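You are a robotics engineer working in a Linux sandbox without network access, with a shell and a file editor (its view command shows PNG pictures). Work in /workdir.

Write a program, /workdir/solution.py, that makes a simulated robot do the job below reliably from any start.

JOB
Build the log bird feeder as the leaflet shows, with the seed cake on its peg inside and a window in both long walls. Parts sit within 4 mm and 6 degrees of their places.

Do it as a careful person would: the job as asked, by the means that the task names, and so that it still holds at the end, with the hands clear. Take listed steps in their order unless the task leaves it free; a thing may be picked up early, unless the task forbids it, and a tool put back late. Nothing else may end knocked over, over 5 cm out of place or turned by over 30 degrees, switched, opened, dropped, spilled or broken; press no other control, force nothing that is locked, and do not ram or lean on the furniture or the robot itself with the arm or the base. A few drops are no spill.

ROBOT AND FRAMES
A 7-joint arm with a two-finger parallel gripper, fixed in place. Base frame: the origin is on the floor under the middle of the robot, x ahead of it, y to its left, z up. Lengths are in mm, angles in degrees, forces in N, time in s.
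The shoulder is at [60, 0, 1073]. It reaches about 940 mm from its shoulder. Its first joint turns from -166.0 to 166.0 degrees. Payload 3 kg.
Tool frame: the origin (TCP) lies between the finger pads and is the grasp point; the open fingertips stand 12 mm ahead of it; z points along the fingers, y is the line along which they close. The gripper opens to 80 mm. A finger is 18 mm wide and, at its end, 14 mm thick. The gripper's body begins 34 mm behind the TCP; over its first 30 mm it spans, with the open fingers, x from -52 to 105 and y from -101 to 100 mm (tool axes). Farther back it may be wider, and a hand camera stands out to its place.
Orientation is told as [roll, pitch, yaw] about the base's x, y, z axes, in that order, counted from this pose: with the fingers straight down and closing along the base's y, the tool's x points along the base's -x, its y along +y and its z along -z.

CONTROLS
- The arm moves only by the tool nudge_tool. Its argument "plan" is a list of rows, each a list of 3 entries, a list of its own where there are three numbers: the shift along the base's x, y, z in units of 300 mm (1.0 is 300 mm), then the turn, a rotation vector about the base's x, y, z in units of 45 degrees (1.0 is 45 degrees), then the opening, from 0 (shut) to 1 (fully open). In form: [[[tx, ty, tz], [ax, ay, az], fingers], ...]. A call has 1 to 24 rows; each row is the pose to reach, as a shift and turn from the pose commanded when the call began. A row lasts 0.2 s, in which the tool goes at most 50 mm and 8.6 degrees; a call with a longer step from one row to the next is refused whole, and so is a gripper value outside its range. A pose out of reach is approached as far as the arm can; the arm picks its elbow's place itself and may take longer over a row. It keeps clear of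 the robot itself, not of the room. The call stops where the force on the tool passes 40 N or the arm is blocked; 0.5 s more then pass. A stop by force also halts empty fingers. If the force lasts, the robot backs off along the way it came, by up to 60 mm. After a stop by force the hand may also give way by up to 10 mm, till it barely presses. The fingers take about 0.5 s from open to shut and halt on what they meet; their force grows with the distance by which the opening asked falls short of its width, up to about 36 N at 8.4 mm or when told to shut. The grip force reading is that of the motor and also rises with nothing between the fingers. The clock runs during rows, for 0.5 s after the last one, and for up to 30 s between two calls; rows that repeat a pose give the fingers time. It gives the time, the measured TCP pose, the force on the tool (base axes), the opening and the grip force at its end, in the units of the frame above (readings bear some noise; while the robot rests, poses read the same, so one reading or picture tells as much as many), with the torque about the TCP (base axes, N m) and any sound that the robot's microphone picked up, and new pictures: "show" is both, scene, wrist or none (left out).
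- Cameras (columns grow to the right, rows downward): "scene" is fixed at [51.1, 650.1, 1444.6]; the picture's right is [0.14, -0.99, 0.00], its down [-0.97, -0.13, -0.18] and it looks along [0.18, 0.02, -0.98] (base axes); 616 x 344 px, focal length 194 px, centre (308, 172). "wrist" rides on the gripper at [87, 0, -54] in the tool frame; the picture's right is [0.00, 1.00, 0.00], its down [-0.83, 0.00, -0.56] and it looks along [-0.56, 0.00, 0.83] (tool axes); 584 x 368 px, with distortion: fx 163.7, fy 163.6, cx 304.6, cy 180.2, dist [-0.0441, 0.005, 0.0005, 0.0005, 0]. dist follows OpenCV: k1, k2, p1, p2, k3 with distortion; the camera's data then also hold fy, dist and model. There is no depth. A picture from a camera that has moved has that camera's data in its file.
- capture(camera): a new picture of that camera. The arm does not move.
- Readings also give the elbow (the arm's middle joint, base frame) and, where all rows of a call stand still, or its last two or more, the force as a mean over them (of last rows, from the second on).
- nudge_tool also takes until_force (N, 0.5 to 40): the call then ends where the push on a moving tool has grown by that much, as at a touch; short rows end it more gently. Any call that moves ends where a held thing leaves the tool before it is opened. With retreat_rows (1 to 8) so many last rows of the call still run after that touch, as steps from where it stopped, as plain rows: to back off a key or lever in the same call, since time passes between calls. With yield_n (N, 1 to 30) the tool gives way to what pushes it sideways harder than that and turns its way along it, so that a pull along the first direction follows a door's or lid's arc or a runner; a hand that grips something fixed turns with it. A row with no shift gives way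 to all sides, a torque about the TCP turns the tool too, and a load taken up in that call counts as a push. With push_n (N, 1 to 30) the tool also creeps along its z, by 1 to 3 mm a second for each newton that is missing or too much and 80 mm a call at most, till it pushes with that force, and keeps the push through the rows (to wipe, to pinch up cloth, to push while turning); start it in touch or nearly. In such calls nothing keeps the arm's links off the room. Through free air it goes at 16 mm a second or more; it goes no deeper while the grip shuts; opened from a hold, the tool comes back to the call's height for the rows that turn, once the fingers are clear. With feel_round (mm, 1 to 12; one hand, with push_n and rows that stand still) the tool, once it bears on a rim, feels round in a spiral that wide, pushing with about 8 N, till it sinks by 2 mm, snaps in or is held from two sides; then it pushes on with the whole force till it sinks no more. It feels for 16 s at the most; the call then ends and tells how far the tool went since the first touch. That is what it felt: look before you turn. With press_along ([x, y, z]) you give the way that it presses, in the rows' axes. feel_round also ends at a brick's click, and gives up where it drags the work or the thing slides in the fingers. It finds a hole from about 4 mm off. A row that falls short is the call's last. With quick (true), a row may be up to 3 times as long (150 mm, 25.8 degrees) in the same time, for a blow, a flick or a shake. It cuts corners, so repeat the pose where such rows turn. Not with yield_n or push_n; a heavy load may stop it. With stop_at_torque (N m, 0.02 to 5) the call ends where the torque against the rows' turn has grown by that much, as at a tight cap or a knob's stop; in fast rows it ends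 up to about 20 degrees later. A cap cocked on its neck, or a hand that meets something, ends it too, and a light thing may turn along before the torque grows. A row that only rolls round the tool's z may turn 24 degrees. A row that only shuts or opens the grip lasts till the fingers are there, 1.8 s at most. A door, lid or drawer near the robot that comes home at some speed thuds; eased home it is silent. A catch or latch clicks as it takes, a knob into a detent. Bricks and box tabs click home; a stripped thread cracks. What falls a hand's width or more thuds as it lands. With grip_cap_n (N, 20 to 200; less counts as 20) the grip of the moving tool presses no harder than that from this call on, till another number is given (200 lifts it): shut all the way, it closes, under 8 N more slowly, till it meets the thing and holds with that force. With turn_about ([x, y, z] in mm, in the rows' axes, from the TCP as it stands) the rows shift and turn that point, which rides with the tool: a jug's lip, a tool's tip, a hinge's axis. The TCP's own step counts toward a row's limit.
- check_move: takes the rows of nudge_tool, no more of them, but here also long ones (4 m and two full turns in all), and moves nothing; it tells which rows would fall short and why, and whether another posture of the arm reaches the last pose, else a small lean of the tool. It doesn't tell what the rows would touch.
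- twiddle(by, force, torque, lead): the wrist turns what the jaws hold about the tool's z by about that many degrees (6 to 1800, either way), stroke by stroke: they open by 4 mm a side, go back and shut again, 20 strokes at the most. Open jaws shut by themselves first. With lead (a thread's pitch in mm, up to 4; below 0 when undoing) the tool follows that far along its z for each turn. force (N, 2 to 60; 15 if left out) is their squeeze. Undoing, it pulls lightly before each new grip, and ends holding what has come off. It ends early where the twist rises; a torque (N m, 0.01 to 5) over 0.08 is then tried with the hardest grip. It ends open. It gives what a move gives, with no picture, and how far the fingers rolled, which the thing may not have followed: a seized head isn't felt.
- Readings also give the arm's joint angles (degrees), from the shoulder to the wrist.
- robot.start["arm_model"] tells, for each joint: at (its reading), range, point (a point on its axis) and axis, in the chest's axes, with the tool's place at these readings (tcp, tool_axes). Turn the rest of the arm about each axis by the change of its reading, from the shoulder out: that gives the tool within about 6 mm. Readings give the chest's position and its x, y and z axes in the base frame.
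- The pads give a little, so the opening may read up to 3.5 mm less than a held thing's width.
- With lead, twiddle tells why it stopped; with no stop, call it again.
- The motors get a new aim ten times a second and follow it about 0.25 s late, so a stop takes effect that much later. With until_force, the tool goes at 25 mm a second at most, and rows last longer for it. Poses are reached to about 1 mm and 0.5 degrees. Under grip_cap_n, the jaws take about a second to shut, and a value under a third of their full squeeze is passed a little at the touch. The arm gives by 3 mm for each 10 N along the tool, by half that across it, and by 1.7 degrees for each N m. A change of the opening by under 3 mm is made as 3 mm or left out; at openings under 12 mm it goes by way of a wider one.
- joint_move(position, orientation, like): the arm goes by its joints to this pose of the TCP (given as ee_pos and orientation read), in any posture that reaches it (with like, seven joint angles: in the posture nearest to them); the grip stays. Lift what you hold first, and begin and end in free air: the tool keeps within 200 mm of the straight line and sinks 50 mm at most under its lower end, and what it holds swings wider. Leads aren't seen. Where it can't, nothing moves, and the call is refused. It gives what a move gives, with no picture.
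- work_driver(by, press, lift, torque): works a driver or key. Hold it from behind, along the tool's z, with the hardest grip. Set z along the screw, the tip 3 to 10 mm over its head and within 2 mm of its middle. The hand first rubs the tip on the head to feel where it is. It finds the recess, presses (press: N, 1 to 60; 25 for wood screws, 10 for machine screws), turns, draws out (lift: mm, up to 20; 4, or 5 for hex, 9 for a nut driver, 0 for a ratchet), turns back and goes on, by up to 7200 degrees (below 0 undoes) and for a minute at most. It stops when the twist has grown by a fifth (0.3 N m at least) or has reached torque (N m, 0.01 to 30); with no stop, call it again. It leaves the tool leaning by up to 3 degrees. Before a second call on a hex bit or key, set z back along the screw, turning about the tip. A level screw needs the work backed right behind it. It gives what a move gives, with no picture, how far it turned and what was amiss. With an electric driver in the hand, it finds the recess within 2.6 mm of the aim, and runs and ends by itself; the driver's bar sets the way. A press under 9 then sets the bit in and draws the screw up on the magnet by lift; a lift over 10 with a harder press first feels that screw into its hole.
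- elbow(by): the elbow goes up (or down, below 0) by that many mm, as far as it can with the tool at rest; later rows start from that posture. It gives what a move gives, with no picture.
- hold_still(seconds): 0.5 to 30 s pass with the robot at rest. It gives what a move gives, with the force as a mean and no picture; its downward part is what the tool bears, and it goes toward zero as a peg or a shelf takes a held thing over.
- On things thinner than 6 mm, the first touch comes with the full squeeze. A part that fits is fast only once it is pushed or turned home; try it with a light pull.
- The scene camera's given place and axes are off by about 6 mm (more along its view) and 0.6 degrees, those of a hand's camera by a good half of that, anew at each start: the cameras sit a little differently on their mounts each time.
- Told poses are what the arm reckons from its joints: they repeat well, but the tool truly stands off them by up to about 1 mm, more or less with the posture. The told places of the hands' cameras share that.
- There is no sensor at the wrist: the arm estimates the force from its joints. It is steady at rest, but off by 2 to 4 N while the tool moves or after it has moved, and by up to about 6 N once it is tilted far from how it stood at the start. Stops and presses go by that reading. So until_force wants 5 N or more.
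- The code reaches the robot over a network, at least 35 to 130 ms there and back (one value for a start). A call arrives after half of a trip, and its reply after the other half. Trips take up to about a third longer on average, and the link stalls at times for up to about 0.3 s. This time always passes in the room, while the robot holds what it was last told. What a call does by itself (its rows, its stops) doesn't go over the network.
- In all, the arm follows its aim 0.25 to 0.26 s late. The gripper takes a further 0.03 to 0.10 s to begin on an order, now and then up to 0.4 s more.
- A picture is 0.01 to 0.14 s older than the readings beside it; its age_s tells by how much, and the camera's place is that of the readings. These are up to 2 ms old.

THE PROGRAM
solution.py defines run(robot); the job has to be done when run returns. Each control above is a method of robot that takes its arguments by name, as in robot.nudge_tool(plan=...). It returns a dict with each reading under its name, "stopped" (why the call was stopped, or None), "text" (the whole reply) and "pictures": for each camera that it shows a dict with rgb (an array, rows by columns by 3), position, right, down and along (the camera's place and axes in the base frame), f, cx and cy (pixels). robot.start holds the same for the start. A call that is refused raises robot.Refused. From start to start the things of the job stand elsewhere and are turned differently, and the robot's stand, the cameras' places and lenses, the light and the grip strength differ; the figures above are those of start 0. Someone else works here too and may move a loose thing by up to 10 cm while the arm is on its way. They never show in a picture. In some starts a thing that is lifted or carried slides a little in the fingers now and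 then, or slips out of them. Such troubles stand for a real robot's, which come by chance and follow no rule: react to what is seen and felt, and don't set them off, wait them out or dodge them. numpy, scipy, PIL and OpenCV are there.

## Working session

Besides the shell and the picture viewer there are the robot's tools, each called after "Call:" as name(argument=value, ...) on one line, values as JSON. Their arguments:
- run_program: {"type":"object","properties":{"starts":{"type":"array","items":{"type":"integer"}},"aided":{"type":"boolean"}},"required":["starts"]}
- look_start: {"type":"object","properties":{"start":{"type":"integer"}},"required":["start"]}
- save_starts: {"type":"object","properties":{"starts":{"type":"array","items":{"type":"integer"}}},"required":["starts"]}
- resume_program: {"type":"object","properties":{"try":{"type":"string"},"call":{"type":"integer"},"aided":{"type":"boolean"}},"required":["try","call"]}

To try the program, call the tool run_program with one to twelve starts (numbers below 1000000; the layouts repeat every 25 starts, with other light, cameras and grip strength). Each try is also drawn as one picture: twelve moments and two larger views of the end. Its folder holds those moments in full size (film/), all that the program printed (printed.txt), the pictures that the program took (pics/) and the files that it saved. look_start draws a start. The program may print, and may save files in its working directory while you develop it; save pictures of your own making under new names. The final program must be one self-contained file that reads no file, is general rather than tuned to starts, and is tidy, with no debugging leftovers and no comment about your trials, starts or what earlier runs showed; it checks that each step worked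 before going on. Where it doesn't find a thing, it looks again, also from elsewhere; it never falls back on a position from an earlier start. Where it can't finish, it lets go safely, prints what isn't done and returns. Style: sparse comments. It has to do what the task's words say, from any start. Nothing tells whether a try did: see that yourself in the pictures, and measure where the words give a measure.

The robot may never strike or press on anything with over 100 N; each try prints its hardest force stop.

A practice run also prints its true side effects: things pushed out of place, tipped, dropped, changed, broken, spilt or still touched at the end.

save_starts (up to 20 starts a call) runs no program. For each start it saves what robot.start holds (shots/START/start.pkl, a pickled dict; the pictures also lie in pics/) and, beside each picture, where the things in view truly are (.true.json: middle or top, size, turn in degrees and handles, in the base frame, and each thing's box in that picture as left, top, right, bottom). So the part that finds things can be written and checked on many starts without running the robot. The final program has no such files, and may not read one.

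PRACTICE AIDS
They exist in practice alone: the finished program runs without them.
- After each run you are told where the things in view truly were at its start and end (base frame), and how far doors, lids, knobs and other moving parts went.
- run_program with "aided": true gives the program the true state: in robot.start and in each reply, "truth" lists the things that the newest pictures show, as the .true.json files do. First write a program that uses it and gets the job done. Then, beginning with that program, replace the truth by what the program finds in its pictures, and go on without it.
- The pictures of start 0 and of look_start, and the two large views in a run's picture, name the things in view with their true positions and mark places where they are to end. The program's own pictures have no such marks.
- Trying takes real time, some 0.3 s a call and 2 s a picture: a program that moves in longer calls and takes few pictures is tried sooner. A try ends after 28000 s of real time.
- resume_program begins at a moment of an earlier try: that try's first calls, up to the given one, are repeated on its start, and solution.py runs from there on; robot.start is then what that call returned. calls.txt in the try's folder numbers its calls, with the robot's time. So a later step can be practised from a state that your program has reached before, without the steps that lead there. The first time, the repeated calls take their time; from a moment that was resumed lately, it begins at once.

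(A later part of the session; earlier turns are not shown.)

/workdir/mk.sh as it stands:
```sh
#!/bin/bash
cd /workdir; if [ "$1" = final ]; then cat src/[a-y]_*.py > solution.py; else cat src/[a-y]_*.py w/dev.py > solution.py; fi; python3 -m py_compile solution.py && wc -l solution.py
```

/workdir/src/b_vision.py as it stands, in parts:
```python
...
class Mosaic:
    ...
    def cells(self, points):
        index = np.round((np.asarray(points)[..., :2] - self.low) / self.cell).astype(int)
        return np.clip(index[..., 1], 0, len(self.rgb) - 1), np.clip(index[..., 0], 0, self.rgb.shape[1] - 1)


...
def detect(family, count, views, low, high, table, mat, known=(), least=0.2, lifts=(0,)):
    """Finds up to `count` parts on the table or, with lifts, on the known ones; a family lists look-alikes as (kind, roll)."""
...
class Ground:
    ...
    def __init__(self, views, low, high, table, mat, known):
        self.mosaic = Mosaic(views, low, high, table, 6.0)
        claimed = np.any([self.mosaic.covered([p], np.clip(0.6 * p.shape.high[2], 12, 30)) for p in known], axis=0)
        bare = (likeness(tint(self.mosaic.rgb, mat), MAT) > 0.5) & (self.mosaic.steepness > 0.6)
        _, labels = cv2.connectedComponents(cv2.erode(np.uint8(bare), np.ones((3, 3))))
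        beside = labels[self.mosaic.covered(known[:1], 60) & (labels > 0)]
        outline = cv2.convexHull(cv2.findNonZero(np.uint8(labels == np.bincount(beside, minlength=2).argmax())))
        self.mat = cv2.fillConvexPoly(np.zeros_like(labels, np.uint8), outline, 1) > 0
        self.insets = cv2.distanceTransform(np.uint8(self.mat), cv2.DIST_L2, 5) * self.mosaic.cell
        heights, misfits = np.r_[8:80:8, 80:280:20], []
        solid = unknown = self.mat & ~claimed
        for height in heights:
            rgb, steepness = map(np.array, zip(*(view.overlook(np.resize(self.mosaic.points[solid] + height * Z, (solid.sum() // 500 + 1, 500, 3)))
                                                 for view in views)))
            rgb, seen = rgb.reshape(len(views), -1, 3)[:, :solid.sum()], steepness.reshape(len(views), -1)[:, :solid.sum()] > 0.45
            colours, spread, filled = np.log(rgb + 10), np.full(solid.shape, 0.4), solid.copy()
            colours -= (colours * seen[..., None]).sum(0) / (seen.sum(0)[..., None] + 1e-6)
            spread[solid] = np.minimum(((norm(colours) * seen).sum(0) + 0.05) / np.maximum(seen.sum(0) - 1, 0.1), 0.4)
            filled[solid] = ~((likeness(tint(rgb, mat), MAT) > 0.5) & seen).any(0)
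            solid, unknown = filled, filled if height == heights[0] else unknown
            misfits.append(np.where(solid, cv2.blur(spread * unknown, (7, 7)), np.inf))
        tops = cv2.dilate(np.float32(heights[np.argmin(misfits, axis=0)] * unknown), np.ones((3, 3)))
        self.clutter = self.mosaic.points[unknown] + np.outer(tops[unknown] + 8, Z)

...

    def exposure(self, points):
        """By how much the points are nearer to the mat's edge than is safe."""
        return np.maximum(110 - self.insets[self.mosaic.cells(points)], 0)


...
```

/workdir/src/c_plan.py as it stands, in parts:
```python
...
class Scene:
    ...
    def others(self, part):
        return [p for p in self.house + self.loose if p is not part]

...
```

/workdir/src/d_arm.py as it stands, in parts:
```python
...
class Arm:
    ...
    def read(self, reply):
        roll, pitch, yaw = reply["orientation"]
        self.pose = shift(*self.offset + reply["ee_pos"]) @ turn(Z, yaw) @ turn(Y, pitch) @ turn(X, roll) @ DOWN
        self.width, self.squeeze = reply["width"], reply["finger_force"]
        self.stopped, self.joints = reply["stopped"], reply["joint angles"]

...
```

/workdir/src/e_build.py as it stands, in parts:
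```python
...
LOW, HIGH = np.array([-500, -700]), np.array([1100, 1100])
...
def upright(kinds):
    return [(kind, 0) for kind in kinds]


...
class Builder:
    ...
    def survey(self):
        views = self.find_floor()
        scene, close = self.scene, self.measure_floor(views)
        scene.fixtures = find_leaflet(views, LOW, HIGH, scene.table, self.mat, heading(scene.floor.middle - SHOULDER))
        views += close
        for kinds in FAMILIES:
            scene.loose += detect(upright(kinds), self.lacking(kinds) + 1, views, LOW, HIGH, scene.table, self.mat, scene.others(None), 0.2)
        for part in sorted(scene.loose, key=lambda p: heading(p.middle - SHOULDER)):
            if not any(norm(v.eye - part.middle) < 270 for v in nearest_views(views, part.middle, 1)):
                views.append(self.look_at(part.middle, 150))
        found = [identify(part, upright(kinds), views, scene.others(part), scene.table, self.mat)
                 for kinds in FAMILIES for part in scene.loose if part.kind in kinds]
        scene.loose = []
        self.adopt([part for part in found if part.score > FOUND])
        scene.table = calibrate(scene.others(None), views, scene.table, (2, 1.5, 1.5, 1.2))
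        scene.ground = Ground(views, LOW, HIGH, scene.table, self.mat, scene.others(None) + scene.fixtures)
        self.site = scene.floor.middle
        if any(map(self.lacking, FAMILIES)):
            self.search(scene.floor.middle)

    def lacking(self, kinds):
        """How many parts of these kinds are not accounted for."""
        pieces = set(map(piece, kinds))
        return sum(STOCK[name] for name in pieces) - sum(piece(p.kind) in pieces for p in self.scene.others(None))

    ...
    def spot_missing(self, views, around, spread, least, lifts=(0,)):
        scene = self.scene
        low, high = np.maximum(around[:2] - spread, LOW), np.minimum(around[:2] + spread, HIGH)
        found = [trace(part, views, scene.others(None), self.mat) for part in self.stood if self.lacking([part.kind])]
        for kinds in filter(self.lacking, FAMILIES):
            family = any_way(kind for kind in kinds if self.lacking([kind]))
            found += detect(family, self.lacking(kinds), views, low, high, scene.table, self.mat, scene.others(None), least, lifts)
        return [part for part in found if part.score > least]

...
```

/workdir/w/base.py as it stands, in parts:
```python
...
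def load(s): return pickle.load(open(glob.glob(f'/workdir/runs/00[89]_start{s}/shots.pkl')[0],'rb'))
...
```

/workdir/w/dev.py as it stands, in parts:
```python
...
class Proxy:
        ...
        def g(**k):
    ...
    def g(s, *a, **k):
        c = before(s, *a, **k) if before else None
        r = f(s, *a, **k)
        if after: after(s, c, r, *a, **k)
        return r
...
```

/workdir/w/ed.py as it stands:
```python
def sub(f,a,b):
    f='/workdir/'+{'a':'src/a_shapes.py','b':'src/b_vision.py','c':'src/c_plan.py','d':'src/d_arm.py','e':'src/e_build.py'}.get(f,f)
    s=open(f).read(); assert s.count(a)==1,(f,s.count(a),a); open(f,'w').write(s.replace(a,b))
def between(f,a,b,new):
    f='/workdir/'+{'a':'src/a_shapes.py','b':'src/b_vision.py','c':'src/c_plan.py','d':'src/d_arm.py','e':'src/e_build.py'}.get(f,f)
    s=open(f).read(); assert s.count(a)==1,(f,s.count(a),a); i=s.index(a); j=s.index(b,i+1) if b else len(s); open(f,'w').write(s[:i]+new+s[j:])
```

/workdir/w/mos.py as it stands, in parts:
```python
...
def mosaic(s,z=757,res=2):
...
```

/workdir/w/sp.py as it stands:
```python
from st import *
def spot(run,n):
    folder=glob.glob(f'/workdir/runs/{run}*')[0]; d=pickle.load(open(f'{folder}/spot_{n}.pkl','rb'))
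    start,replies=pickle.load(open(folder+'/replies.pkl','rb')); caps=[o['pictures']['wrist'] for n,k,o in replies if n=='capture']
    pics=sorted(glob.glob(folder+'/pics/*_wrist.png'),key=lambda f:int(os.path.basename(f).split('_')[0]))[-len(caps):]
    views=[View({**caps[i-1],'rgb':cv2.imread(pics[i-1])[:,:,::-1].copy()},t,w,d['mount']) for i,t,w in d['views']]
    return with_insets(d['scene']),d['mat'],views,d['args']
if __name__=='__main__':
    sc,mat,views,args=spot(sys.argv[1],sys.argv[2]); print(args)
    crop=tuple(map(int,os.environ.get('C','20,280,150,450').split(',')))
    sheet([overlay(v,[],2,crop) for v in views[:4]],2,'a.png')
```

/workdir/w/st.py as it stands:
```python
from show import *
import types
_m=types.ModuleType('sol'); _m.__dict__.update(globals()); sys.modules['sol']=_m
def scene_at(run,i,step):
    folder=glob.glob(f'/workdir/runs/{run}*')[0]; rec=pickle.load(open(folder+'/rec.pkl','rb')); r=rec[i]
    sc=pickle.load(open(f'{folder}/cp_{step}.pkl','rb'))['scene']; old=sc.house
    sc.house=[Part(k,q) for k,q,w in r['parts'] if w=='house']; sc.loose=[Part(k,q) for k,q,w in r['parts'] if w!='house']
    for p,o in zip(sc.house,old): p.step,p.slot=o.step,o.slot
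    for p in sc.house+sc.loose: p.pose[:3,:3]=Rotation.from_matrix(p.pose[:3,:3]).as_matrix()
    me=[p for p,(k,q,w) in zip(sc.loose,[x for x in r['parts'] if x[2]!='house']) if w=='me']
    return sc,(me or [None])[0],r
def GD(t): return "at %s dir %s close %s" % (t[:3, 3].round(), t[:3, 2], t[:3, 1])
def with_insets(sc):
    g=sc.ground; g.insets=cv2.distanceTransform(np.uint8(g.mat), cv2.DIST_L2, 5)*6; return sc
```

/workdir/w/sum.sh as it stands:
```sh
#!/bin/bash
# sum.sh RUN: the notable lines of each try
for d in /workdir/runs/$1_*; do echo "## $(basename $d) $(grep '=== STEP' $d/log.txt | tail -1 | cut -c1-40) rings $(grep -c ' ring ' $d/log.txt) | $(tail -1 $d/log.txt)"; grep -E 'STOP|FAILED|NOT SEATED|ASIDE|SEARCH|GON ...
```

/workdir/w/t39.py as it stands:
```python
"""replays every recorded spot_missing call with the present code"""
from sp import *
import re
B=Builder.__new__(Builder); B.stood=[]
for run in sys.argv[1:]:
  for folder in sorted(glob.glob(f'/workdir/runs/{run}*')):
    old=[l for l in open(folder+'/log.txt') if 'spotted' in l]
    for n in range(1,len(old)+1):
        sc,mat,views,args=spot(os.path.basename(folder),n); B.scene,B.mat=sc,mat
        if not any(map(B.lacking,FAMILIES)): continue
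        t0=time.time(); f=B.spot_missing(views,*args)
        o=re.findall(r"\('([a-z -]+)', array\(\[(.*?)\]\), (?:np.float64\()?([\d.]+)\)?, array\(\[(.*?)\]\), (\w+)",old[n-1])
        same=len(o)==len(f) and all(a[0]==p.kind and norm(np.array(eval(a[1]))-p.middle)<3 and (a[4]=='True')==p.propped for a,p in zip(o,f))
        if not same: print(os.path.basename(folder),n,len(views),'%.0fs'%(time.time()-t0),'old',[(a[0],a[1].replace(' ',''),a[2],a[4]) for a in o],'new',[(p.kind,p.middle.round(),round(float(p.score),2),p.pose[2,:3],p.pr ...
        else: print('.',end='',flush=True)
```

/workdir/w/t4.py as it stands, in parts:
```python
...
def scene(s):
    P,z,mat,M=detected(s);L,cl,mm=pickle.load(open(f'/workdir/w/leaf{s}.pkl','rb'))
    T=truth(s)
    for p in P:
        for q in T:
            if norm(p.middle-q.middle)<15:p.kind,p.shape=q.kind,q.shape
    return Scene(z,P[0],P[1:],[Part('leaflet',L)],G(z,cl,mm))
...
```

View /workdir/w/a.png

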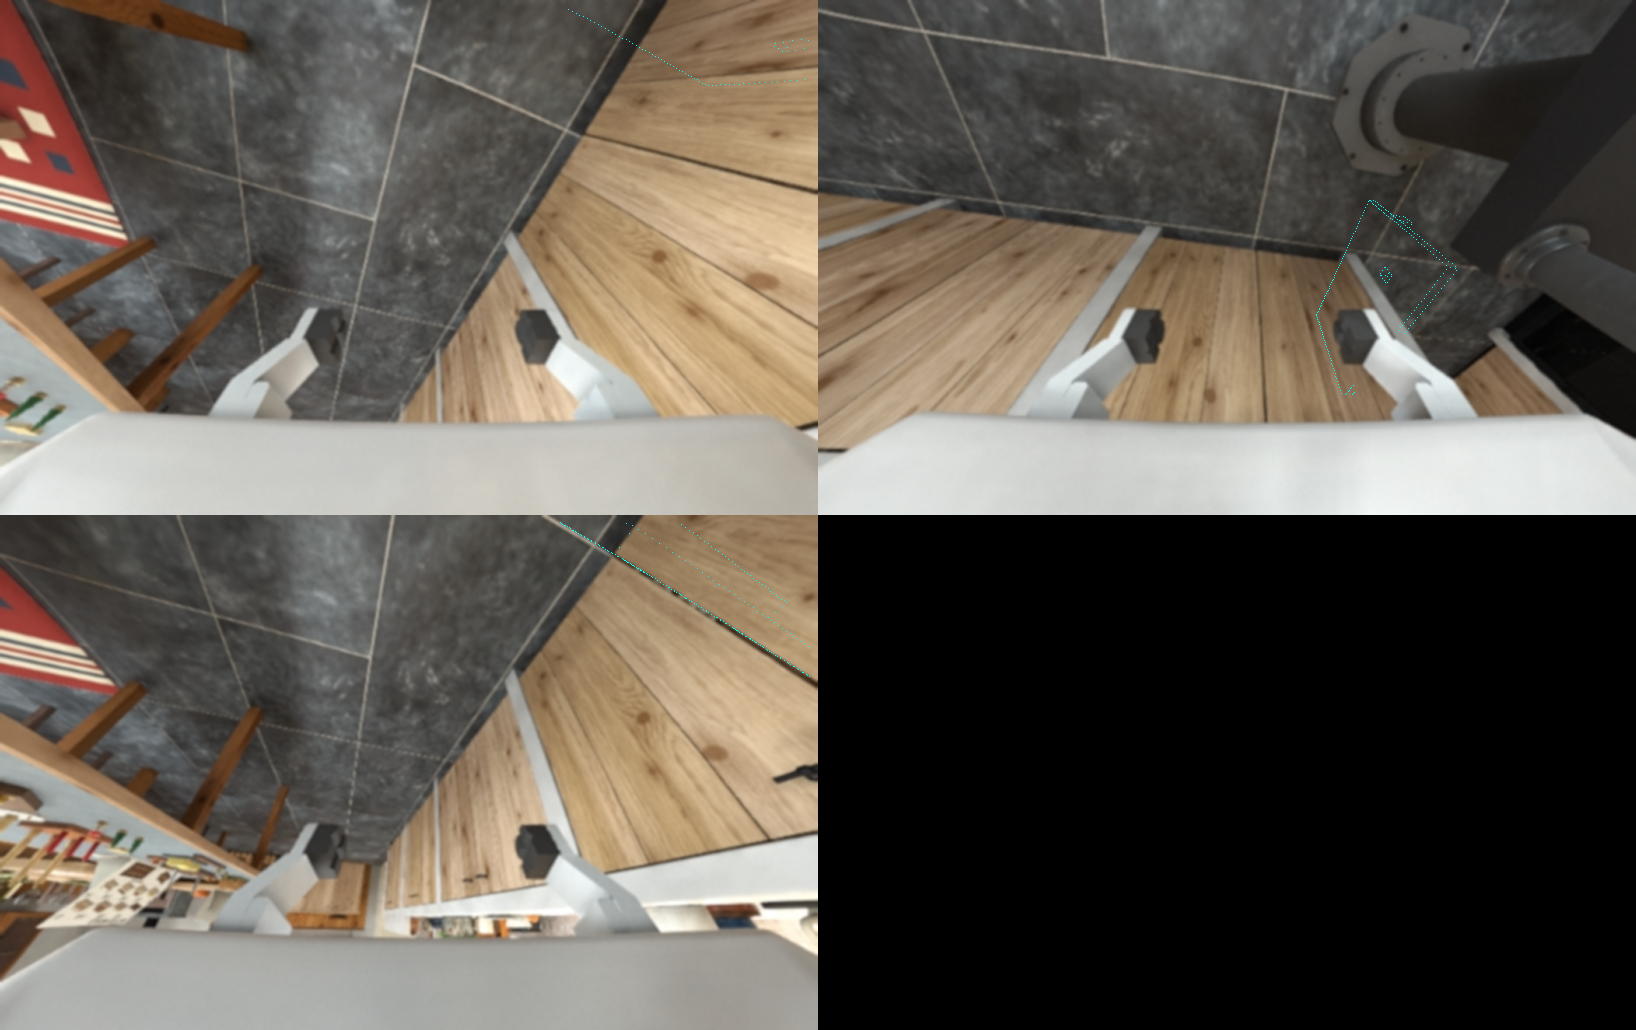

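```bash
cd /workdir/w; python3 - <<'EOF'
from ed import *
sub('b','''        self.insets = cv2.distanceTransform(np.uint8(self.mat), cv2.DIST_L2, 5) * self.mosaic.cell
''','''        inside, outside = (cv2.distanceTransform(np.uint8(mask), cv2.DIST_L2, 5) for mask in (self.mat, ~self.mat))
        self.insets = (inside - outside) * self.mosaic.cell
''')
sub('b','''    def exposure(self, points):''','''    def on_table(self, part):
        return self.insets[self.mosaic.cells(part.middle)] > -60

    def exposure(self, points):''')
sub('e','''        return [part for part in found if part.score > least]''','''        return [part for part in found if part.score > least and scene.ground.on_table(part)]''')
sub('w/st.py','''g.insets=cv2.distanceTransform(np.uint8(g.mat), cv2.DIST_L2, 5)*6''','''g.insets=(cv2.distanceTransform(np.uint8(g.mat), cv2.DIST_L2, 5)-cv2.distanceTransform(np.uint8(~g.mat), cv2.DIST_L2, 5))*6''')
EOF
cat > t55.py <<'EOF'
from sp import *
import re
worst=[]
for folder in sorted(glob.glob('/workdir/runs/04[3459]_start*')+glob.glob('/workdir/runs/05[01456]_start*')):
    try: s=with_insets(pickle.load(open(folder+'/cp_0.pkl','rb'))['scene'])
    except Exception as e: print(folder,e); continue
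    pts=[p.middle for p in s.loose]+[np.array([float(x) for x in m.split()]) for m in re.findall(r' pick [a-z -]+ \[(.*?)\]',open(folder+'/log.txt').read())]
    v=s.ground.insets[s.ground.mosaic.cells(np.array(pts))]; worst.append((round(float(v.min())),os.path.basename(folder)))
print(sorted(worst)[:12],len(worst))
s=with_insets(pickle.load(open('/workdir/runs/056_start564/cp_0.pkl','rb'))['scene'])
print([round(float(s.ground.insets[s.ground.mosaic.cells(np.array(q))])) for q in ((-227,565),(-147,489),(-117,523),(-215,391))])
EOF
OMP_NUM_THREADS=1 python3 t55.py
```

```text
[(-25, '055_start544'), (-22, '044_start444'), (-19, '049_start469'), (-19, '051_start519'), (-17, '044_start445'), (-13, '045_start470'), (-13, '051_start520'), (-13, '055_start545'), (-6, '043_start431'), (-6, '043_start434'), (-6, '044_start448'), (-6, '045_start456')] 108
[-716, -623, -600, -684]
```

```bash
cd /workdir/w; python3 - <<'EOF'
from ed import *
sub('b','''(part.middle)] > -60''','''(part.middle)] > -100''')
sub('e','''found += detect(family, self.lacking(kinds), views,''','''found += detect(family, self.lacking(kinds) + 1, views,''')
sub('e','''            scene.loose += detect(upright(kinds), self.lacking(kinds) + 1, views, LOW, HIGH, scene.table, self.mat, scene.others(None), 0.2)
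''','''            seen = detect(upright(kinds), self.lacking(kinds) + 1, views, LOW, HIGH, scene.table, self.mat, scene.others(None), 0.2)
            scene.loose += filter(scene.ground.on_table, seen)
''')
EOF
(OMP_NUM_THREADS=1 timeout 420 python3 t39.py 051 049 > r1.txt 2>&1 &) ; OMP_NUM_THREADS=1 timeout 420 python3 t39.py 056 > r2.txt 2>&1; sleep 5; cat r1.txt r2.txt | cut -c1-300; cd ..; ./mk.sh; cp -r src bak/src_ctx13c
```

```text
.........051_start517 2 1 2s old [] new [('gable', array([438., 581., 764.]), 0.68, array([-0.  ,  0.62,  0.79]), True)]
051_start517 3 4 11s old [] new [('gable', array([438., 581., 765.]), 0.64, array([-0.01,  0.62,  0.79]), True)]
051_start517 4 7 23s old [('notch-up log', '429.,584.,748.', '0.19', 'False')] new [('gable', array([439., 581., 765.]), 0.55, array([-0.02,  0.64,  0.77]), True)]
.051_start517 6 4 14s old [] new [('gable', array([438., 581., 765.]), 0.53, array([-0.01,  0.62,  0.78]), True)]
051_start517 7 7 23s old [('notch-down log', '429.,584.,751.', '0.19', 'False')] new [('gable', array([439., 581., 765.]), 0.53, array([-0.01,  0.62,  0.78]), True)]
.......................................056_start564 6 7 23s old [('roof half', '-117.,523.,746.', '0.27', 'True')] new []
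...056_start564 10 4 27s old [] new [('roof half', array([712., 133., 789.]), 0.73, array([-0.  , -0.82,  0.58]), True)]
056_start564 11 7 25s old [('roof half', '949.,-154.,750.', '0.17', 'False')] new [('roof half', array([724., 134., 790.]), 0.33, array([ 0.  , -0.86,  0.52]), True)]
........056_start568 7 1 2s old [] new [('gable', array([332., 613., 756.]), 0.69, array([0.01, 0.96, 0.27]), True)]
.....
2049 solution.py
```

Call:
run_program(starts=[575,576,577,578,579,580,581,582,583,584,585,586])

```text
start 575: the program ran to its end; ended at 754 s after 444 calls; force stops 0; side effects: none; picture: runs/060_start575/film.png
truly, at the start (base frame, mm): feeder floor middle [406.0, 503.0, 758.0], turned -131.0 degrees; seed cake middle [406.0, 289.0, 752.0], turned -23.0 degrees; short log middle [-73.0, 679.0, 752.0], turned -158.0 degrees; short log middle [3.0, 605.0, 752.0], turned -137.0 degrees; window log middle [73.0, 826.0, 752.0], turned 77.0 degrees; window log middle [143.0, 739.0, 752.0], turned 43.0 degrees; short log middle [58.0, 553.0, 752.0], turned 76.0 degrees; short log middle [217.0, 349.0, 752.0], turned -69.0 degrees; window log middle [175.0, 691.0, 752.0], turned 50.0 degrees; window log middle [222.0, 680.0, 752.0], turned 45.0 degrees; short log middle [126.0, 504.0, 752.0], turned 52.0 degrees; short log middle [146.0, 456.0, 752.0], turned 47.0 degrees; gable middle [253.0, 642.0, 764.0], turned -135.0 degrees; roof half middle [552.0, 381.0, 750.0], turned -38.0 degrees; gable middle [297.0, 624.0, 764.0], turned 46.0 degrees; roof half middle [725.0, 306.0, 750.0], turned -110.0 degrees
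truly, at the end (base frame, mm): feeder floor middle [406.0, 505.0, 758.0], turned -131.0 degrees; gable middle [384.0, 523.0, 842.0], turned -130.0 degrees; roof half middle [457.0, 542.0, 854.0], turned 50.0 degrees; gable middle [451.0, 466.0, 842.0], turned 50.0 degrees; roof half middle [377.0, 448.0, 854.0], turned -130.0 degrees; ridge beam middle [417.0, 495.0, 866.0], turned -40.0 degrees; perch middle [350.0, 552.0, 773.0], turned -131.0 degrees; leaflet middle [532.0, 723.0, 873.0], turned -37.0 degrees
The bird feeder is built.
real 1176 s, 116 pictures

start 576: the program ran to its end; ended at 698 s after 456 calls; force stops 0; side effects: none; picture: runs/060_start576/film.png
truly, at the start (base frame, mm): 
truly, at the end (base frame, mm): feeder floor middle [616.0, -91.0, 758.0], turned 10.0 degrees; window log middle [622.0, -119.0, 780.0], turned -170.0 degrees; short log middle [672.0, -66.0, 793.0], turned -80.0 degrees; short log middle [671.0, -66.0, 817.0], turned 100.0 degrees; short log middle [557.0, -86.0, 768.0], turned -80.0 degrees; gable middle [606.0, -33.0, 842.0], turned 10.0 degrees; roof half middle [674.0, -65.0, 854.0], turned 10.0 degrees; gable middle [621.0, -119.0, 842.0], turned 10.0 degrees; roof half middle [552.0, -87.0, 854.0], turned -170.0 degrees; ridge beam middle [613.0, -75.0, 866.0], turned -80.0 degrees; perch middle [629.0, -163.0, 773.0], turned 10.0 degrees; leaflet middle [906.0, -39.0, 873.0], turned -92.0 degrees
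The bird feeder is built.
real 1026 s, 119 pictures

start 577: the program ran to its end; ended at 621 s after 383 calls; force stops 0; side effects: none; picture: runs/060_start577/film.png
truly, at the start (base frame, mm): 
truly, at the end (base frame, mm): feeder floor middle [377.0, 400.0, 758.0], turned -91.0 degrees; gable middle [347.0, 401.0, 842.0], turned 89.0 degrees; roof half middle [392.0, 339.0, 854.0], turned -91.0 degrees; gable middle [435.0, 400.0, 842.0], turned 89.0 degrees; roof half middle [393.0, 463.0, 854.0], turned 89.0 degrees; ridge beam middle [392.0, 401.0, 866.0], turned 179.0 degrees; perch middle [304.0, 402.0, 773.0], turned 89.0 degrees; leaflet middle [684.0, 586.0, 873.0], turned -43.0 degrees
The bird feeder is built.
real 995 s, 98 pictures

start 578: the program ran to its end; ended at 634 s after 411 calls; force stops 0; side effects: none; picture: runs/060_start578/film.png
truly, at the start (base frame, mm): feeder floor middle [530.0, 122.0, 758.0], turned 90.0 degrees; seed cake middle [664.0, -88.0, 752.0], turned -11.0 degrees; short log middle [215.0, 404.0, 752.0], turned 51.0 degrees; short log middle [215.0, 333.0, 752.0], turned 48.0 degrees; window log middle [381.0, 658.0, 752.0], turned 68.0 degrees; window log middle [413.0, 543.0, 752.0], turned 62.0 degrees; short log middle [129.0, 424.0, 752.0], turned 30.0 degrees; short log middle [282.0, 268.0, 752.0], turned 18.0 degrees; window log middle [404.0, 429.0, 752.0], turned 51.0 degrees; window log middle [434.0, 397.0, 752.0], turned 45.0 degrees; short log middle [345.0, 215.0, 752.0], turned 48.0 degrees; short log middle [378.0, 195.0, 752.0], turned 45.0 degrees; gable middle [471.0, 384.0, 764.0], turned 43.0 degrees; roof half middle [748.0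, 32.0, 750.0], turned -34.0 degrees; gable middle [671.0, 277.0, 764.0], turned -42.0 degrees; roof half middle [945.0, -9.0, 750.0], turned -50.0 degrees
truly, at the end (base frame, mm): feeder floor middle [531.0, 122.0, 758.0], turned 90.0 degrees; gable middle [561.0, 123.0, 842.0], turned 90.0 degrees; roof half middle [517.0, 61.0, 854.0], turned -90.0 degrees; gable middle [473.0, 123.0, 842.0], turned -90.0 degrees; roof half middle [517.0, 185.0, 854.0], turned 89.0 degrees; ridge beam middle [516.0, 123.0, 866.0], turned 0.0 degrees; leaflet middle [737.0, 472.0, 873.0], turned -38.0 degrees
The bird feeder is built.
real 1001 s, 106 pictures

start 579: the program ran to its end; ended at 704 s after 432 calls; force stops 0; side effects: none; picture: runs/060_start579/film.png
truly, at the start (base frame, mm): feeder floor middle [359.0, 496.0, 758.0], turned 100.0 degrees; seed cake middle [436.0, 322.0, 752.0], turned 129.0 degrees; short log middle [-99.0, 311.0, 752.0], turned -34.0 degrees; short log middle [-145.0, 571.0, 752.0], turned 47.0 degrees; window log middle [-2.0, 735.0, 752.0], turned -82.0 degrees; window log middle [-23.0, 501.0, 752.0], turned 97.0 degrees; short log middle [52.0, 351.0, 752.0], turned 83.0 degrees; short log middle [197.0, 337.0, 752.0], turned 104.0 degrees; window log middle [24.0, 543.0, 752.0], turned 90.0 degrees; window log middle [70.0, 549.0, 752.0], turned 96.0 degrees; short log middle [118.0, 339.0, 752.0], turned 101.0 degrees; short log middle [301.0, 297.0, 752.0], turned 139.0 degrees; gable middle [120.0, 526.0, 764.0], turned -85.0 degrees; roof half middle [545.0, 508.0, 750.0], turned 0.0 degrees; gable middle [202.0, 584.0, 764.0], turned 76.0 degrees; roof half middle [675.0, 584.0, 750.0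], turned 176.0 degrees
truly, at the end (base frame, mm): feeder floor middle [359.0, 498.0, 758.0], turned 100.0 degrees; gable middle [301.0, 487.0, 842.0], turned -79.0 degrees; roof half middle [332.0, 556.0, 854.0], turned 101.0 degrees; gable middle [387.0, 503.0, 842.0], turned 101.0 degrees; roof half middle [356.0, 434.0, 854.0], turned -79.0 degrees; ridge beam middle [344.0, 495.0, 866.0], turned -169.0 degrees; perch middle [431.0, 511.0, 773.0], turned 101.0 degrees; leaflet middle [326.0, 822.0, 873.0], turned -2.0 degrees
The bird feeder is built.
real 994 s, 110 pictures

start 580: the program ran to its end; ended at 902 s after 534 calls; force stops 0; side effects: none; picture: runs/060_start580/film.png
truly, at the start (base frame, mm): 
truly, at the end (base frame, mm): feeder floor middle [373.0, 475.0, 758.0], turned 63.0 degrees; window log middle [322.0, 502.0, 780.0], turned 63.0 degrees; short log middle [335.0, 431.0, 793.0], turned 153.0 degrees; short log middle [388.0, 534.0, 793.0], turned -27.0 degrees; window log middle [323.0, 503.0, 805.0], turned 63.0 degrees; short log middle [334.0, 430.0, 768.0], turned -27.0 degrees; short log middle [387.0, 534.0, 768.0], turned -27.0 degrees; gable middle [400.0, 462.0, 842.0], turned 62.0 degrees; roof half middle [389.0, 538.0, 854.0], turned 62.0 degrees; gable middle [322.0, 503.0, 842.0], turned 62.0 degrees; roof half middle [333.0, 428.0, 854.0], turned -117.0 degrees; ridge beam middle [361.0, 482.0, 866.0], turned -28.0 degrees; leaflet middle [543.0, 717.0, 873.0], turned -45.0 degrees
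The bird feeder is built.
real 1329 s, 156 pictures

start 581: the program ran to its end; ended at 695 s after 420 calls; force stops 0; side effects: none; picture: runs/060_start581/film.png
truly, at the start (base frame, mm): 
truly, at the end (base frame, mm): feeder floor middle [315.0, 326.0, 758.0], turned -132.0 degrees; short log middle [365.0, 359.0, 768.0], turned 138.0 degrees; short log middle [288.0, 272.0, 768.0], turned 138.0 degrees; gable middle [359.0, 286.0, 842.0], turned 48.0 degrees; roof half middle [368.0, 361.0, 854.0], turned 48.0 degrees; gable middle [294.0, 344.0, 842.0], turned 48.0 degrees; roof half middle [285.0, 269.0, 854.0], turned -132.0 degrees; ridge beam middle [327.0, 315.0, 866.0], turned -42.0 degrees; perch middle [261.0, 374.0, 773.0], turned -132.0 degrees
The bird feeder is built.
real 1035 s, 110 pictures

start 582: the program ran to its end; ended at 712 s after 452 calls; force stops 0; side effects: none; picture: runs/060_start582/film.png
truly, at the start (base frame, mm): 
truly, at the end (base frame, mm): feeder floor middle [384.0, 469.0, 758.0], turned -37.0 degrees; short log middle [346.0, 515.0, 817.0], turned 53.0 degrees; window log middle [366.0, 446.0, 780.0], turned 143.0 degrees; window log middle [366.0, 446.0, 805.0], turned 143.0 degrees; short log middle [439.0, 447.0, 768.0], turned 53.0 degrees; gable middle [418.0, 515.0, 842.0], turned 143.0 degrees; roof half middle [342.0, 517.0, 854.0], turned 144.0 degrees; gable middle [366.0, 444.0, 842.0], turned 143.0 degrees; roof half middle [441.0, 443.0, 854.0], turned -37.0 degrees; ridge beam middle [392.0, 480.0, 866.0], turned -126.0 degrees; perch middle [341.0, 410.0, 773.0], turned 143.0 degrees; leaflet middle [604.0, 664.0, 873.0],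 turned -47.0 degrees
The bird feeder is built.
real 1104 s, 119 pictures

start 583: the program ran to its end; ended at 639 s after 400 calls; force stops 0; side effects: none; picture: runs/060_start583/film.png
truly, at the start (base frame, mm): feeder floor middle [429.0, 286.0, 758.0], turned -43.0 degrees; seed cake middle [577.0, 243.0, 752.0], turned -45.0 degrees; short log middle [134.0, 589.0, 752.0], turned 46.0 degrees; short log middle [165.0, 548.0, 752.0], turned 40.0 degrees; window log middle [302.0, 738.0, 752.0], turned 73.0 degrees; window log middle [204.0, 813.0, 752.0], turned 56.0 degrees; short log middle [203.0, 522.0, 752.0], turned 45.0 degrees; short log middle [225.0, 482.0, 752.0], turned 41.0 degrees; window log middle [332.0, 635.0, 752.0], turned 45.0 degrees; window log middle [368.0, 603.0, 752.0], turned 45.0 degrees; short log middle [94.0, 660.0, 752.0], turned 69.0 degrees; short log middle [305.0, 432.0, 752.0], turned -85.0 degrees; gable middle [387.0, 570.0, 764.0], turned 45.0 degrees; roof half middle [710.0, 303.0, 750.0], turned -49.0 degrees; gable middle [529.0, 539.0, 764.0], turned 95.0 degrees; roof half middle [767.0, 115.0, 750.0], turned -5.0 degrees
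truly, at the end (base frame, mm): feeder floor middle [428.0, 287.0, 758.0], turned -43.0 degrees; gable middle [410.0, 265.0, 842.0], turned 137.0 degrees; roof half middle [485.0, 255.0, 854.0], turned -42.0 degrees; gable middle [469.0, 330.0, 842.0], turned 137.0 degrees; roof half middle [394.0, 339.0, 854.0], turned 138.0 degrees; ridge beam middle [440.0, 298.0, 866.0], turned -132.0 degrees
The bird feeder is built.
real 1018 s, 103 pictures

start 584: the program ran to its end; ended at 725 s after 428 calls; force stops 0; side effects: none; picture: runs/060_start584/film.png
truly, at the start (base frame, mm): 
truly, at the end (base frame, mm): feeder floor middle [495.0, 475.0, 758.0], turned -136.0 degrees; short log middle [548.0, 504.0, 793.0], turned 134.0 degrees; window log middle [475.0, 496.0, 780.0], turned 44.0 degrees; short log middle [464.0, 424.0, 768.0], turned 134.0 degrees; gable middle [537.0, 433.0, 842.0], turned 44.0 degrees; roof half middle [462.0, 422.0, 854.0], turned -136.0 degrees; gable middle [476.0, 497.0, 842.0], turned 44.0 degrees; roof half middle [551.0, 507.0, 854.0], turned 43.0 degrees; ridge beam middle [506.0, 465.0, 866.0], turned -46.0 degrees; perch middle [445.0, 528.0, 773.0], turned -136.0 degrees; leaflet middle [712.0, 632.0, 873.0], turned -41.0 degrees
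The bird feeder is built.
real 1105 s, 106 pictures

start 585: the program ran to its end; ended at 610 s after 382 calls; force stops 0; side effects: none; picture: runs/060_start585/film.png
truly, at the start (base frame, mm): 
truly, at the end (base frame, mm): feeder floor middle [470.0, 357.0, 758.0], turned -19.0 degrees; short log middle [419.0, 390.0, 768.0], turned 71.0 degrees; gable middle [461.0, 330.0, 842.0], turned 161.0 degrees; roof half middle [417.0, 392.0, 854.0], turned 161.0 degrees; gable middle [490.0, 413.0, 842.0], turned 161.0 degrees; roof half middle [534.0, 352.0, 854.0], turned -19.0 degrees; ridge beam middle [475.0, 371.0, 866.0], turned -109.0 degrees; leaflet middle [675.0, 515.0, 873.0], turned -46.0 degrees
The bird feeder is built.
real 943 s, 103 pictures

start 586: the program ran to its end; ended at 616 s after 385 calls; force stops 0; side effects: none; picture: runs/060_start586/film.png
truly, at the start (base frame, mm): 
truly, at the end (base frame, mm): feeder floor middle [475.0, 390.0, 758.0], turned -145.0 degrees; gable middle [509.0, 341.0, 842.0], turned 35.0 degrees; roof half middle [535.0, 412.0, 854.0], turned 35.0 degrees; gable middle [458.0, 414.0, 842.0], turned 35.0 degrees; roof half middle [432.0, 342.0, 854.0], turned -145.0 degrees; ridge beam middle [483.0, 378.0, 866.0], turned -55.0 degrees; perch middle [434.0, 450.0, 773.0], turned -146.0 degrees; leaflet middle [657.0, 630.0, 873.0], turned -55.0 degrees
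The bird feeder is built.
real 990 s, 99 pictures
```

```bash
cd /workdir; H=9 W=150 w/sum.sh 060
```

```text
## 060_start575  436  734 1158 === STEP 10 end rings 13 |  444  754 1176 END pics 116
 219  364  690   there False short log 0.62 [ 0.  0.  0. -0.  0.  0.]
 219  364  690   BACK OFF [ -0.12  -0.28 -54.47   0.     0.1    0.  ] 39.7
 220  365  691   SEARCH [('short log', 1)] [  3.39 602.73 751.68]
 222  367  696    spotted 1 (260, 0.55, (0,)) [('short log', array([ 55., 563., 752.]), 0.62, array([ 0., -0.,  1.]), False)]
 222  367  696   SEARCHED [('short log', array([ 55., 563., 752.]), 0.62, array([ 0., -0.,  1.]), False)] missing []
 222  367  696   PICK FAILED 79.8
 284  464  810 STOP stopped in row 7: the held thing left the tool [325.4, 572.4, 905.2] [0.4, -0.3, -2.2] 0.0
 284  464  810   TRAVEL FAILED [589.33  50.   898.83  -0.41   0.1   -0.1 ] [629.7   65.06 904.75 -18.76   0.     0.2 ] [57.3, 25.9, 8.4, 108.9, -4.9, 
 285  465  811   SEARCH [('notch-up log', 1)] [337.86 583.88 891.85]
## 060_start576  448  678 1011 === STEP 10 end rings 5 |  456  698 1026 END pics 119
  99  183  423 STOP stopped in row 3: the held thing left the tool [429.8, 67.1, 789.8] [-0.7, -0.3, -1.9] 0.0
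 100  184  423   SEARCH [('short log', 1)] [411.78  68.7  782.22]
 102  185  427    spotted 1 (260, 0.55, (0,)) [('short log', array([414.,  95., 749.]), 0.8, array([-0.,  1., -0.]), False)]
 102  185  427   SEARCHED [('short log', array([414.,  95., 749.]), 0.8, array([-0.,  1., -0.]), False)] missing []
 102  185  427   PICK FAILED 79.7
 237  375  662   SET ASIDE
 273  425  718   SET ASIDE
 289  453  743   SET ASIDE
 324  504  800 STOP stopped in row 6: the held thing left the tool [538.0, -366.4, 899.5] [-2.0, -2.1, -2.1] 0.0
## 060_start577  376  607  983 === STEP 10 end rings 10 |  383  621  995 END pics 98
## 060_start578  404  621  987 === STEP 10 end rings 8 |  411  634 1001 END pics 106
  66  140  339   TRAVEL FAILED [470.14  14.98 830.   134.94   0.     0.1 ] [572.97   0.97 829.1   56.73   0.1   -0.1 ] [-3.7, 26.4, 4.6, 122.0, -4.3, 
 213  350  619   SET ASIDE
 378  586  941   SET ASIDE
## 060_start579  425  692  982 === STEP 10 end rings 3 |  432  704  994 END pics 110
 197  332  568 STOP stopped in row 1: the held thing left the tool [24.2, 515.7, 795.3] [-0.3, -0.6, -0.2] 0.0
 197  332  568   SEARCH [('notch-up log', 1)] [ 23.7  542.23 782.14]
 199  334  573    spotted 1 (260, 0.55, (0,)) [('notch-down log', array([ 25., 539., 752.]), 0.73, array([-0.,  0.,  1.]), False)]
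 199  334  573   SEARCHED [('notch-down log', array([ 25., 539., 752.]), 0.73, array([-0.,  0.,  1.]), False)] missing []
 199  334  573   PICK FAILED 80.0
 335  539  816 STOP stopped in row 8: the held thing left the tool [635.1, 400.0, 924.1] [1.3, 0.3, -0.7] 0.0
 335  539  816 SOUND thud
 335  539  816   TRAVEL FAILED [570.07  60.19 924.2  130.25   0.2    0.  ] [699.2  34.9 924.2 -10.2  -0.2  -0.1] [37.5, 35.3, -3.2, 89.7, 2.0, 54.8, 9
 336  539  817   SEARCH [('ridge', 1)] [633.99 400.28 924.14]
## 060_start580  527  887 1315 === STEP 10 end rings 14 |  534  902 1329 END pics 156
 148  261  517   there False notch-up log 0.60 [ 0.  0.  0. -0. -0. -0.]
 148  261  517   BACK OFF [  8.6   -7.6  -53.26  -0.09  -0.    -0.03] 44.6
 149  262  518   SEARCH [('notch-up log', 1)] [101.96 822.4  752.63]
 157  277  560    spotted 4 (260, 0.4, (0, 25, 60, 95)) [('notch-up log', array([186., 860., 753.]), 0.6, array([-0.,  0.,  1.]), False)]
 157  277  560   SEARCHED [('notch-up log', array([186., 860., 753.]), 0.6, array([-0.,  0.,  1.]), False)] missing []
 157  277  560   PICK FAILED 79.6
 172  321  592   BACK OFF [ 0.19 -4.11 -5.23  0.49 -0.06  0.12] 37.1
 173  322  593   SEARCH [] [185.28 860.13 752.63]
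 175  326  596   SEARCHED [] missing []
## 060_start581  411  671 1017 === STEP 10 end rings 4 |  420  695 1035 END pics 110
 196  329  609 STOP stopped in row 1: the held thing left the tool [276.0, 653.6, 805.6] [-1.0, 0.2, -0.9] 0.0
 196  329  609   TRAVEL FAILED [388.18  43.33 860.54   4.56   0.    -0.1 ] [688.05  71.6  804.9  -27.     0.1   -0.2 ] [80.8, 45.2, -10.5, 92.8, 10.7,
 197  330  610   SEARCH [('notch-up log', 1)] [296.45 671.95 794.1 ]
 199  331  614    spotted 1 (260, 0.55, (0,)) [('notch-up log', array([319., 646., 752.]), 0.67, array([0.  , 0.71, 0.71]), False)]
 199  331  614   SEARCHED [('notch-up log', array([319., 646., 752.]), 0.67, array([0.  , 0.71, 0.71]), False)] missing []
 223  371  659   SET ASIDE
 239  402  690   SET ASIDE
 326  534  847   SLID gable 0.49 [  0.49   0.14 -29.22   0.22  -0.21   0.16]
## 060_start582  445  699 1093 === STEP 10 end rings 6 |  452  712 1104 END pics 119
 253  400  723 STOP stopped in row 3: the held thing left the tool [-16.8, 735.5, 790.8] [-1.8, 0.4, -1.4] 0.0
 254  401  723   SEARCH [('short log', 1)] [-18.1  735.46 782.92]
 256  402  727    spotted 1 (260, 0.55, (0,)) [('short log', array([-17., 736., 753.]), 0.75, array([-0., -0.,  1.]), False)]
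 256  402  727   SEARCHED [('short log', array([-17., 736., 753.]), 0.75, array([-0., -0.,  1.]), False)] missing []
 256  402  727   PICK FAILED 79.6
 263  413  736 STOP stopped in row 4: the held thing left the tool [7.1, 730.5, 874.8] [-1.5, 1.2, 0.1] 0.0
 263  413  736   TRAVEL FAILED [589.7   61.   869.23  -7.45  -0.2   -0.1 ] [732.15  94.21 875.    26.79  -0.     0.  ] [86.9, 45.9, 9.6, 79.8, -8.4, 5
 264  414  737   SEARCH [('short log', 1)] [  6.49 729.7  867.72]
 266  416  741    spotted 1 (260, 0.55, (0,)) [('short log', array([116., 823., 750.]), 0.7, array([ 0.,  1., -0.]), False)]
## 060_start583  392  622 1005 === STEP 10 end rings 8 |  400  639 1018 END pics 103
 210  359  688   SET ASIDE
 369  585  960 STOP stopped in row 4: the held thing left the tool [753.6, 143.3, 928.4] [-0.9, -0.7, -0.2] 0.0
 369  585  960   TRAVEL FAILED [407.22  48.1  917.54 178.96  -0.    24.  ] [708.26  11.74 928.35  72.86  -0.1   -0.  ] [10.5, 36.4, 1.4, 87.0, -0.9, 5
 370  585  961   SEARCH [('roof half', 1)] [736.61 146.04 916.77]
 372  588  966    spotted 1 (260, 0.55, (0,)) [('roof half', array([737., 146., 750.]), 0.73, array([ 0., -0.,  1.]), False)]
 372  588  966   SEARCHED [('roof half', array([737., 146., 750.]), 0.73, array([ 0., -0.,  1.]), False)] missing []
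## 060_start584  420  706 1090 === STEP 10 end rings 17 |  428  725 1105 END pics 106
 183  316  602   there False gable 0.52 [-0.  0.  0.  0.  0. -0.]
 257  427  744   INSERT FAILED 1.8
 267  445  773   INSERT FAILED 2.2
 304  499  839   SET ASIDE
 391  633 1032   DRAG roof half [871.01 301.3  749.94] [-59.99  -0.89   0.  ] at [907. 232. 768.] dir [ 0.64  0.01 -0.77] close [-0.37 -0.87 -0.32]
 402  678 1058   DRAGGED (array([-20.23,   1.52,   0.  ]), array([ -0.  ,   0.  , -31.13])) True
## 060_start585  375  596  930 === STEP 10 end rings 3 |  382  610  943 END pics 103
  84  164  413   there False short log 0.65 [ 0. -0.  0. -0. -0.  0.]
  84  164  413   BACK OFF [ -1.01   0.37 -55.14   0.1   -0.    -0.08] 40.0
  85  166  414   SEARCH [('short log', 1)] [433.59 156.09 752.56]
  87  170  418    spotted 1 (260, 0.55, (0,)) [('short log', array([508., 183., 753.]), 0.73, array([-0., -0.,  1.]), False)]
  87  170  418   SEARCHED [('short log', array([508., 183., 753.]), 0.73, array([-0., -0.,  1.]), False)] missing []
  87  170  418   PICK FAILED 79.9
## 060_start586  376  593  972 === STEP 10 end rings 5 |  385  616  990 END pics 99
 356  562  936 STOP stopped in row 5: the held thing left the tool [791.6, 183.1, 954.8] [1.1, -0.4, -0.9] 0.0
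 356  562  936   TRAVEL FAILED [505.06  51.72 918.7   69.26   9.08 -24.22] [755.47  14.12 955.01  99.08   9.9    0.1 ] [18.8, 43.9, -3.8, 70.9, -8.0, 
 357  563  937   SEARCH [('roof half', 1)] [811.81 182.56 942.81]
 359  566  942    spotted 1 (260, 0.55, (0,)) [('roof half', array([741., 238., 750.]), 0.81, array([-0.,  0.,  1.]), False)]
 359  566  942   SEARCHED [('roof half', array([741., 238., 750.]), 0.81, array([-0.,  0.,  1.]), False)] missing []
```

```bash
cd /workdir/runs; echo 578; sed -n 3,22p 060_start578/log.txt | cut -c1-210; echo 581; awk '$1>=314 && $1<=350' 060_start581/log.txt | cut -c1-150; echo 584; awk '$1>=240 && $1<=280' 060_start584/log.txt | grep -v " ring " | cut -c1-150
```

```text
578
  55  107  267 === STEP 0 cake
  55  107  318 pick cake [662. -88. 752.] c3.3 at [ 0.  0. 17.] dir [ 0.  0. -1.] close [0. 1. 0.] open 64
  58  128  328   there True cake 0.39 [ 0.17 -0.18 -0.   -0.    0.    0.  ]
  66  140  339 STOP stopped in row 10: the held thing left the tool; the commanded pose is now the measured one [633.8, 10.7, 829.3] [0.7, 0.2, -1.5] 47.3
  66  140  339   TRAVEL FAILED [470.14  14.98 830.   134.94   0.     0.1 ] [572.97   0.97 829.1   56.73   0.1   -0.1 ] [-3.7, 26.4, 4.6, 122.0, -4.3, 31.7, -53.6] []
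  69  144  344   held 0.54 [-0.26  0.2  -2.42  0.74  1.54  0.01] w 47.3
  71  145  346   held 0.58 [ 0.12 -0.02 -0.41  0.07 -0.08  0.  ] w 47.3
  71  145  346   house True [0.77] [-0.26 -0.18 -0.03 -0.    0.    0.02]
  71  145  346   slot [ 0.  0.  0.  0.  0. -0.]
  73  147  348   insert from [ 0.36  0.22 23.18  0.1   0.16  0.17]
  74  150  351      down [ 0.    0.24 -1.32  0.1   0.16  0.17] [0.7, 0.8, 2.8]
  74  150  351   inserted -1.3
  78  153  356   house True [0.78] [-0.04  0.01  0.09 -0.    0.   -0.08]
  78  153  356   slot [ 0.  0.  0. -0. -0. -0.]
  78  153  356     seat cake 0.66 [ 0.1   0.83 -0.21  0.03  1.13 -0.  ] 1.2
  78  153  356   seated 0.66 [ 0.1   0.83  0.   -0.    0.   -0.  ]
  78  153  356 === STEP 1 short log
  78  153  361 pick short log [281. 267. 752.] c1.3 at [ 0.  0. 20.] dir [ 0.  0. -1.] close [0. 1. 0.] open 40
  80  158  365   there True short log 0.88 [-0.23  0.03 -0.    0.    0.   -0.09]
  83  162  369   grip 17.1 40.9
581
 314  518  828      down [-0.04 -0.41  0.09 -0.13  0.19 -0.  ] [-0.7, 0.8, -0.5]
 314  518  828   inserted 0.1
 318  521  833   house True [0.53] [-0.09 -0.11 -0.22 -0.    0.   -0.05]
 318  521  833   slot [ 0.  0.  0. -0. -0. -0.]
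 318  521  833     seat perch 0.58 [-0.07 -0.51  0.24 -0.16  0.15 -0.11] 0.6
 318  521  833   seated 0.58 [-0.07 -0.51  0.    0.   -0.   -0.11]
 318  521  833 === STEP 7 gable
 318  521  834 pick gable [459. 549. 765.] c0.0 at [ 0.  0. 26.] dir [ 0.  0. -1.] close [0. 1. 0.] open 40
 320  525  837   there True gable 0.50 [-0.21 -0.14  0.    0.    0.   -0.22]
 323  530  841   grip 17.7 34.0
 326  534  847   held 0.49 [  0.49   0.14 -29.22   0.22  -0.21   0.16] w 17.2
 326  534  847   SLID gable 0.49 [  0.49   0.14 -29.22   0.22  -0.21   0.16]
 328  537  851   held 0.44 [ 0.76 -0.09 -0.63 -0.09 -0.2  -0.02] w 17.2
 330  538  853   held 0.42 [ 0.11 -0.13 -0.13 -0.04 -0.04 -0.09] w 17.2
 330  538  853   house True [0.47] [-0.32  0.05  0.63  0.    0.   -0.01]
 330  538  853   slot [-0.11  0.11  0.01  0.    0.   -0.  ]
 332  540  855   insert from [-0.17 -0.49  8.99 -0.11 -0.35  0.06]
 333  542  858      down [ 1.1  -0.86  5.09 -0.41 -0.35 -0.13] [-1.2, 0.9, 1.1]
 334  545  861      ring [ 0.64 -0.36  4.89 -0.21 -0.15 -0.03] [-1.8, -1.2, 5.1]
 335  547  866      ring [ 1.31 -0.87  4.99 -0.11 -0.15 -0.04] [-2.0, -0.3, 1.8]
 336  551  872      ring [ 1.39 -0.57  3.18 -0.01  0.15  0.06] [-0.9, 0.6, -0.6]
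 337  552  874      down [ 1.82 -0.58 -0.71 -0.01 -0.15 -0.04] [-1.4, -1.3, 2.1]
 337  552  874   inserted -0.7
 341  556  879   house True [0.41] [ 0.56  0.51 -1.22 -0.    0.   -0.04]
 341  556  879   slot [-0.18 -0.14  0.01 -0.    0.    0.01]
 341  556  879     seat gable 0.50 [-0.77  0.31  0.58  0.17 -0.31 -0.04] 1.4
 341  556  879   seated 0.50 [-0.95  0.16  0.01 -0.    0.   -0.03]
 341  556  879 pick gable [352. 629. 765.] c0.0 at [ 0.  0. 26.] dir [ 0.  0. -1.] close [0. 1. 0.] open 40
 343  560  883   there True gable 0.53 [ 0.18 -0.16  0.    0.   -0.   -0.04]
 346  565  886   grip 17.7 33.9
 349  569  893   held 0.64 [ 0.16  0.21 -1.22  0.51  0.96  0.15] w 17.7
584
 241  400  708   there True short log 0.79 [ 0.18  0.2   0.   -0.    0.    0.06]
 244  404  711   grip 17.4 25.8
 247  410  717   held 0.57 [-1.66 -0.46  0.05 -0.79  6.1   0.04] w 17.1
 249  411  721   held 0.61 [-0.09 -0.16  0.17 -0.54 -0.09 -0.  ] w 17.1
 249  411  722   house True [0.38] [-0.12 -0.21  0.16  0.    0.   -0.06]
 249  411  722   slot [ 0.08  0.23 -0.    0.   -0.   -0.48]
 251  413  724   insert from [ 0.14  0.79  9.04  0.11 -0.2   0.07]
 252  415  726      down [-0.38  1.13  7.31  0.47  0.2   0.04] [1.6, -1.8, 1.4]
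 254  419  731      down [0.45 0.48 1.84 0.02 0.1  0.02] [1.5, -2.8, 0.0]
 257  427  744   INSERT FAILED 1.8
 260  429  747   held 0.62 [-0.36 -0.01 -0.17 -0.33  1.06  0.42] w 17.1
 260  429  748   house True [0.37] [ 0.28  1.14  0.01 -0.   -0.    0.16]
 260  429  748   slot [ 0.15  0.24 -0.    0.   -0.   -0.46]
 262  431  749   insert from [-0.28  0.05  8.48 -0.14  0.15  0.15]
 263  433  752      down [-0.34  0.62  2.74 -0.14  0.25  0.15] [1.0, -1.6, 1.0]
 267  445  773   INSERT FAILED 2.2
 270  447  777   held 0.66 [ 0.22  0.09 -1.66 -0.27 -0.36  0.  ] w 17.1
 270  447  777   house True [0.36] [-0.12  0.38  0.06 -0.   -0.   -0.16]
 270  447  778   slot [ 0.33  0.24 -0.01  0.   -0.   -0.44]
 272  450  780   insert from [-0.4   0.67  8.49  0.04 -0.02  0.02]
 273  451  783      down [-0.62  1.24  5.59  0.23  0.27  0.01] [0.6, -2.8, 3.2]
 275  455  788      down [ 0.35  0.77  0.72  0.22 -0.13  0.01] [0.1, -2.9, 5.6]
 275  455  788   inserted 0.7
 279  459  795   house True [0.4] [-0.12 -0.47  0.03 -0.   -0.    0.06]
 279  459  795   slot [ 0.33  0.33 -0.01  0.   -0.   -0.43]
 279  459  795     seat short log 0.71 [-0.32 -0.02  0.58 -0.04 -0.7   0.36] 1.6
 279  459  795   seated 0.71 [ 0.02  0.31 -0.01  0.   -0.   -0.06]
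 279  459  795 === STEP 6 perch
 279  459  797 pick perch [540. 210. 758.] c6.0 at [ 0.  0. 32.] dir [ 0.  0. -1.] close [0. 1. 0.] open 32
```

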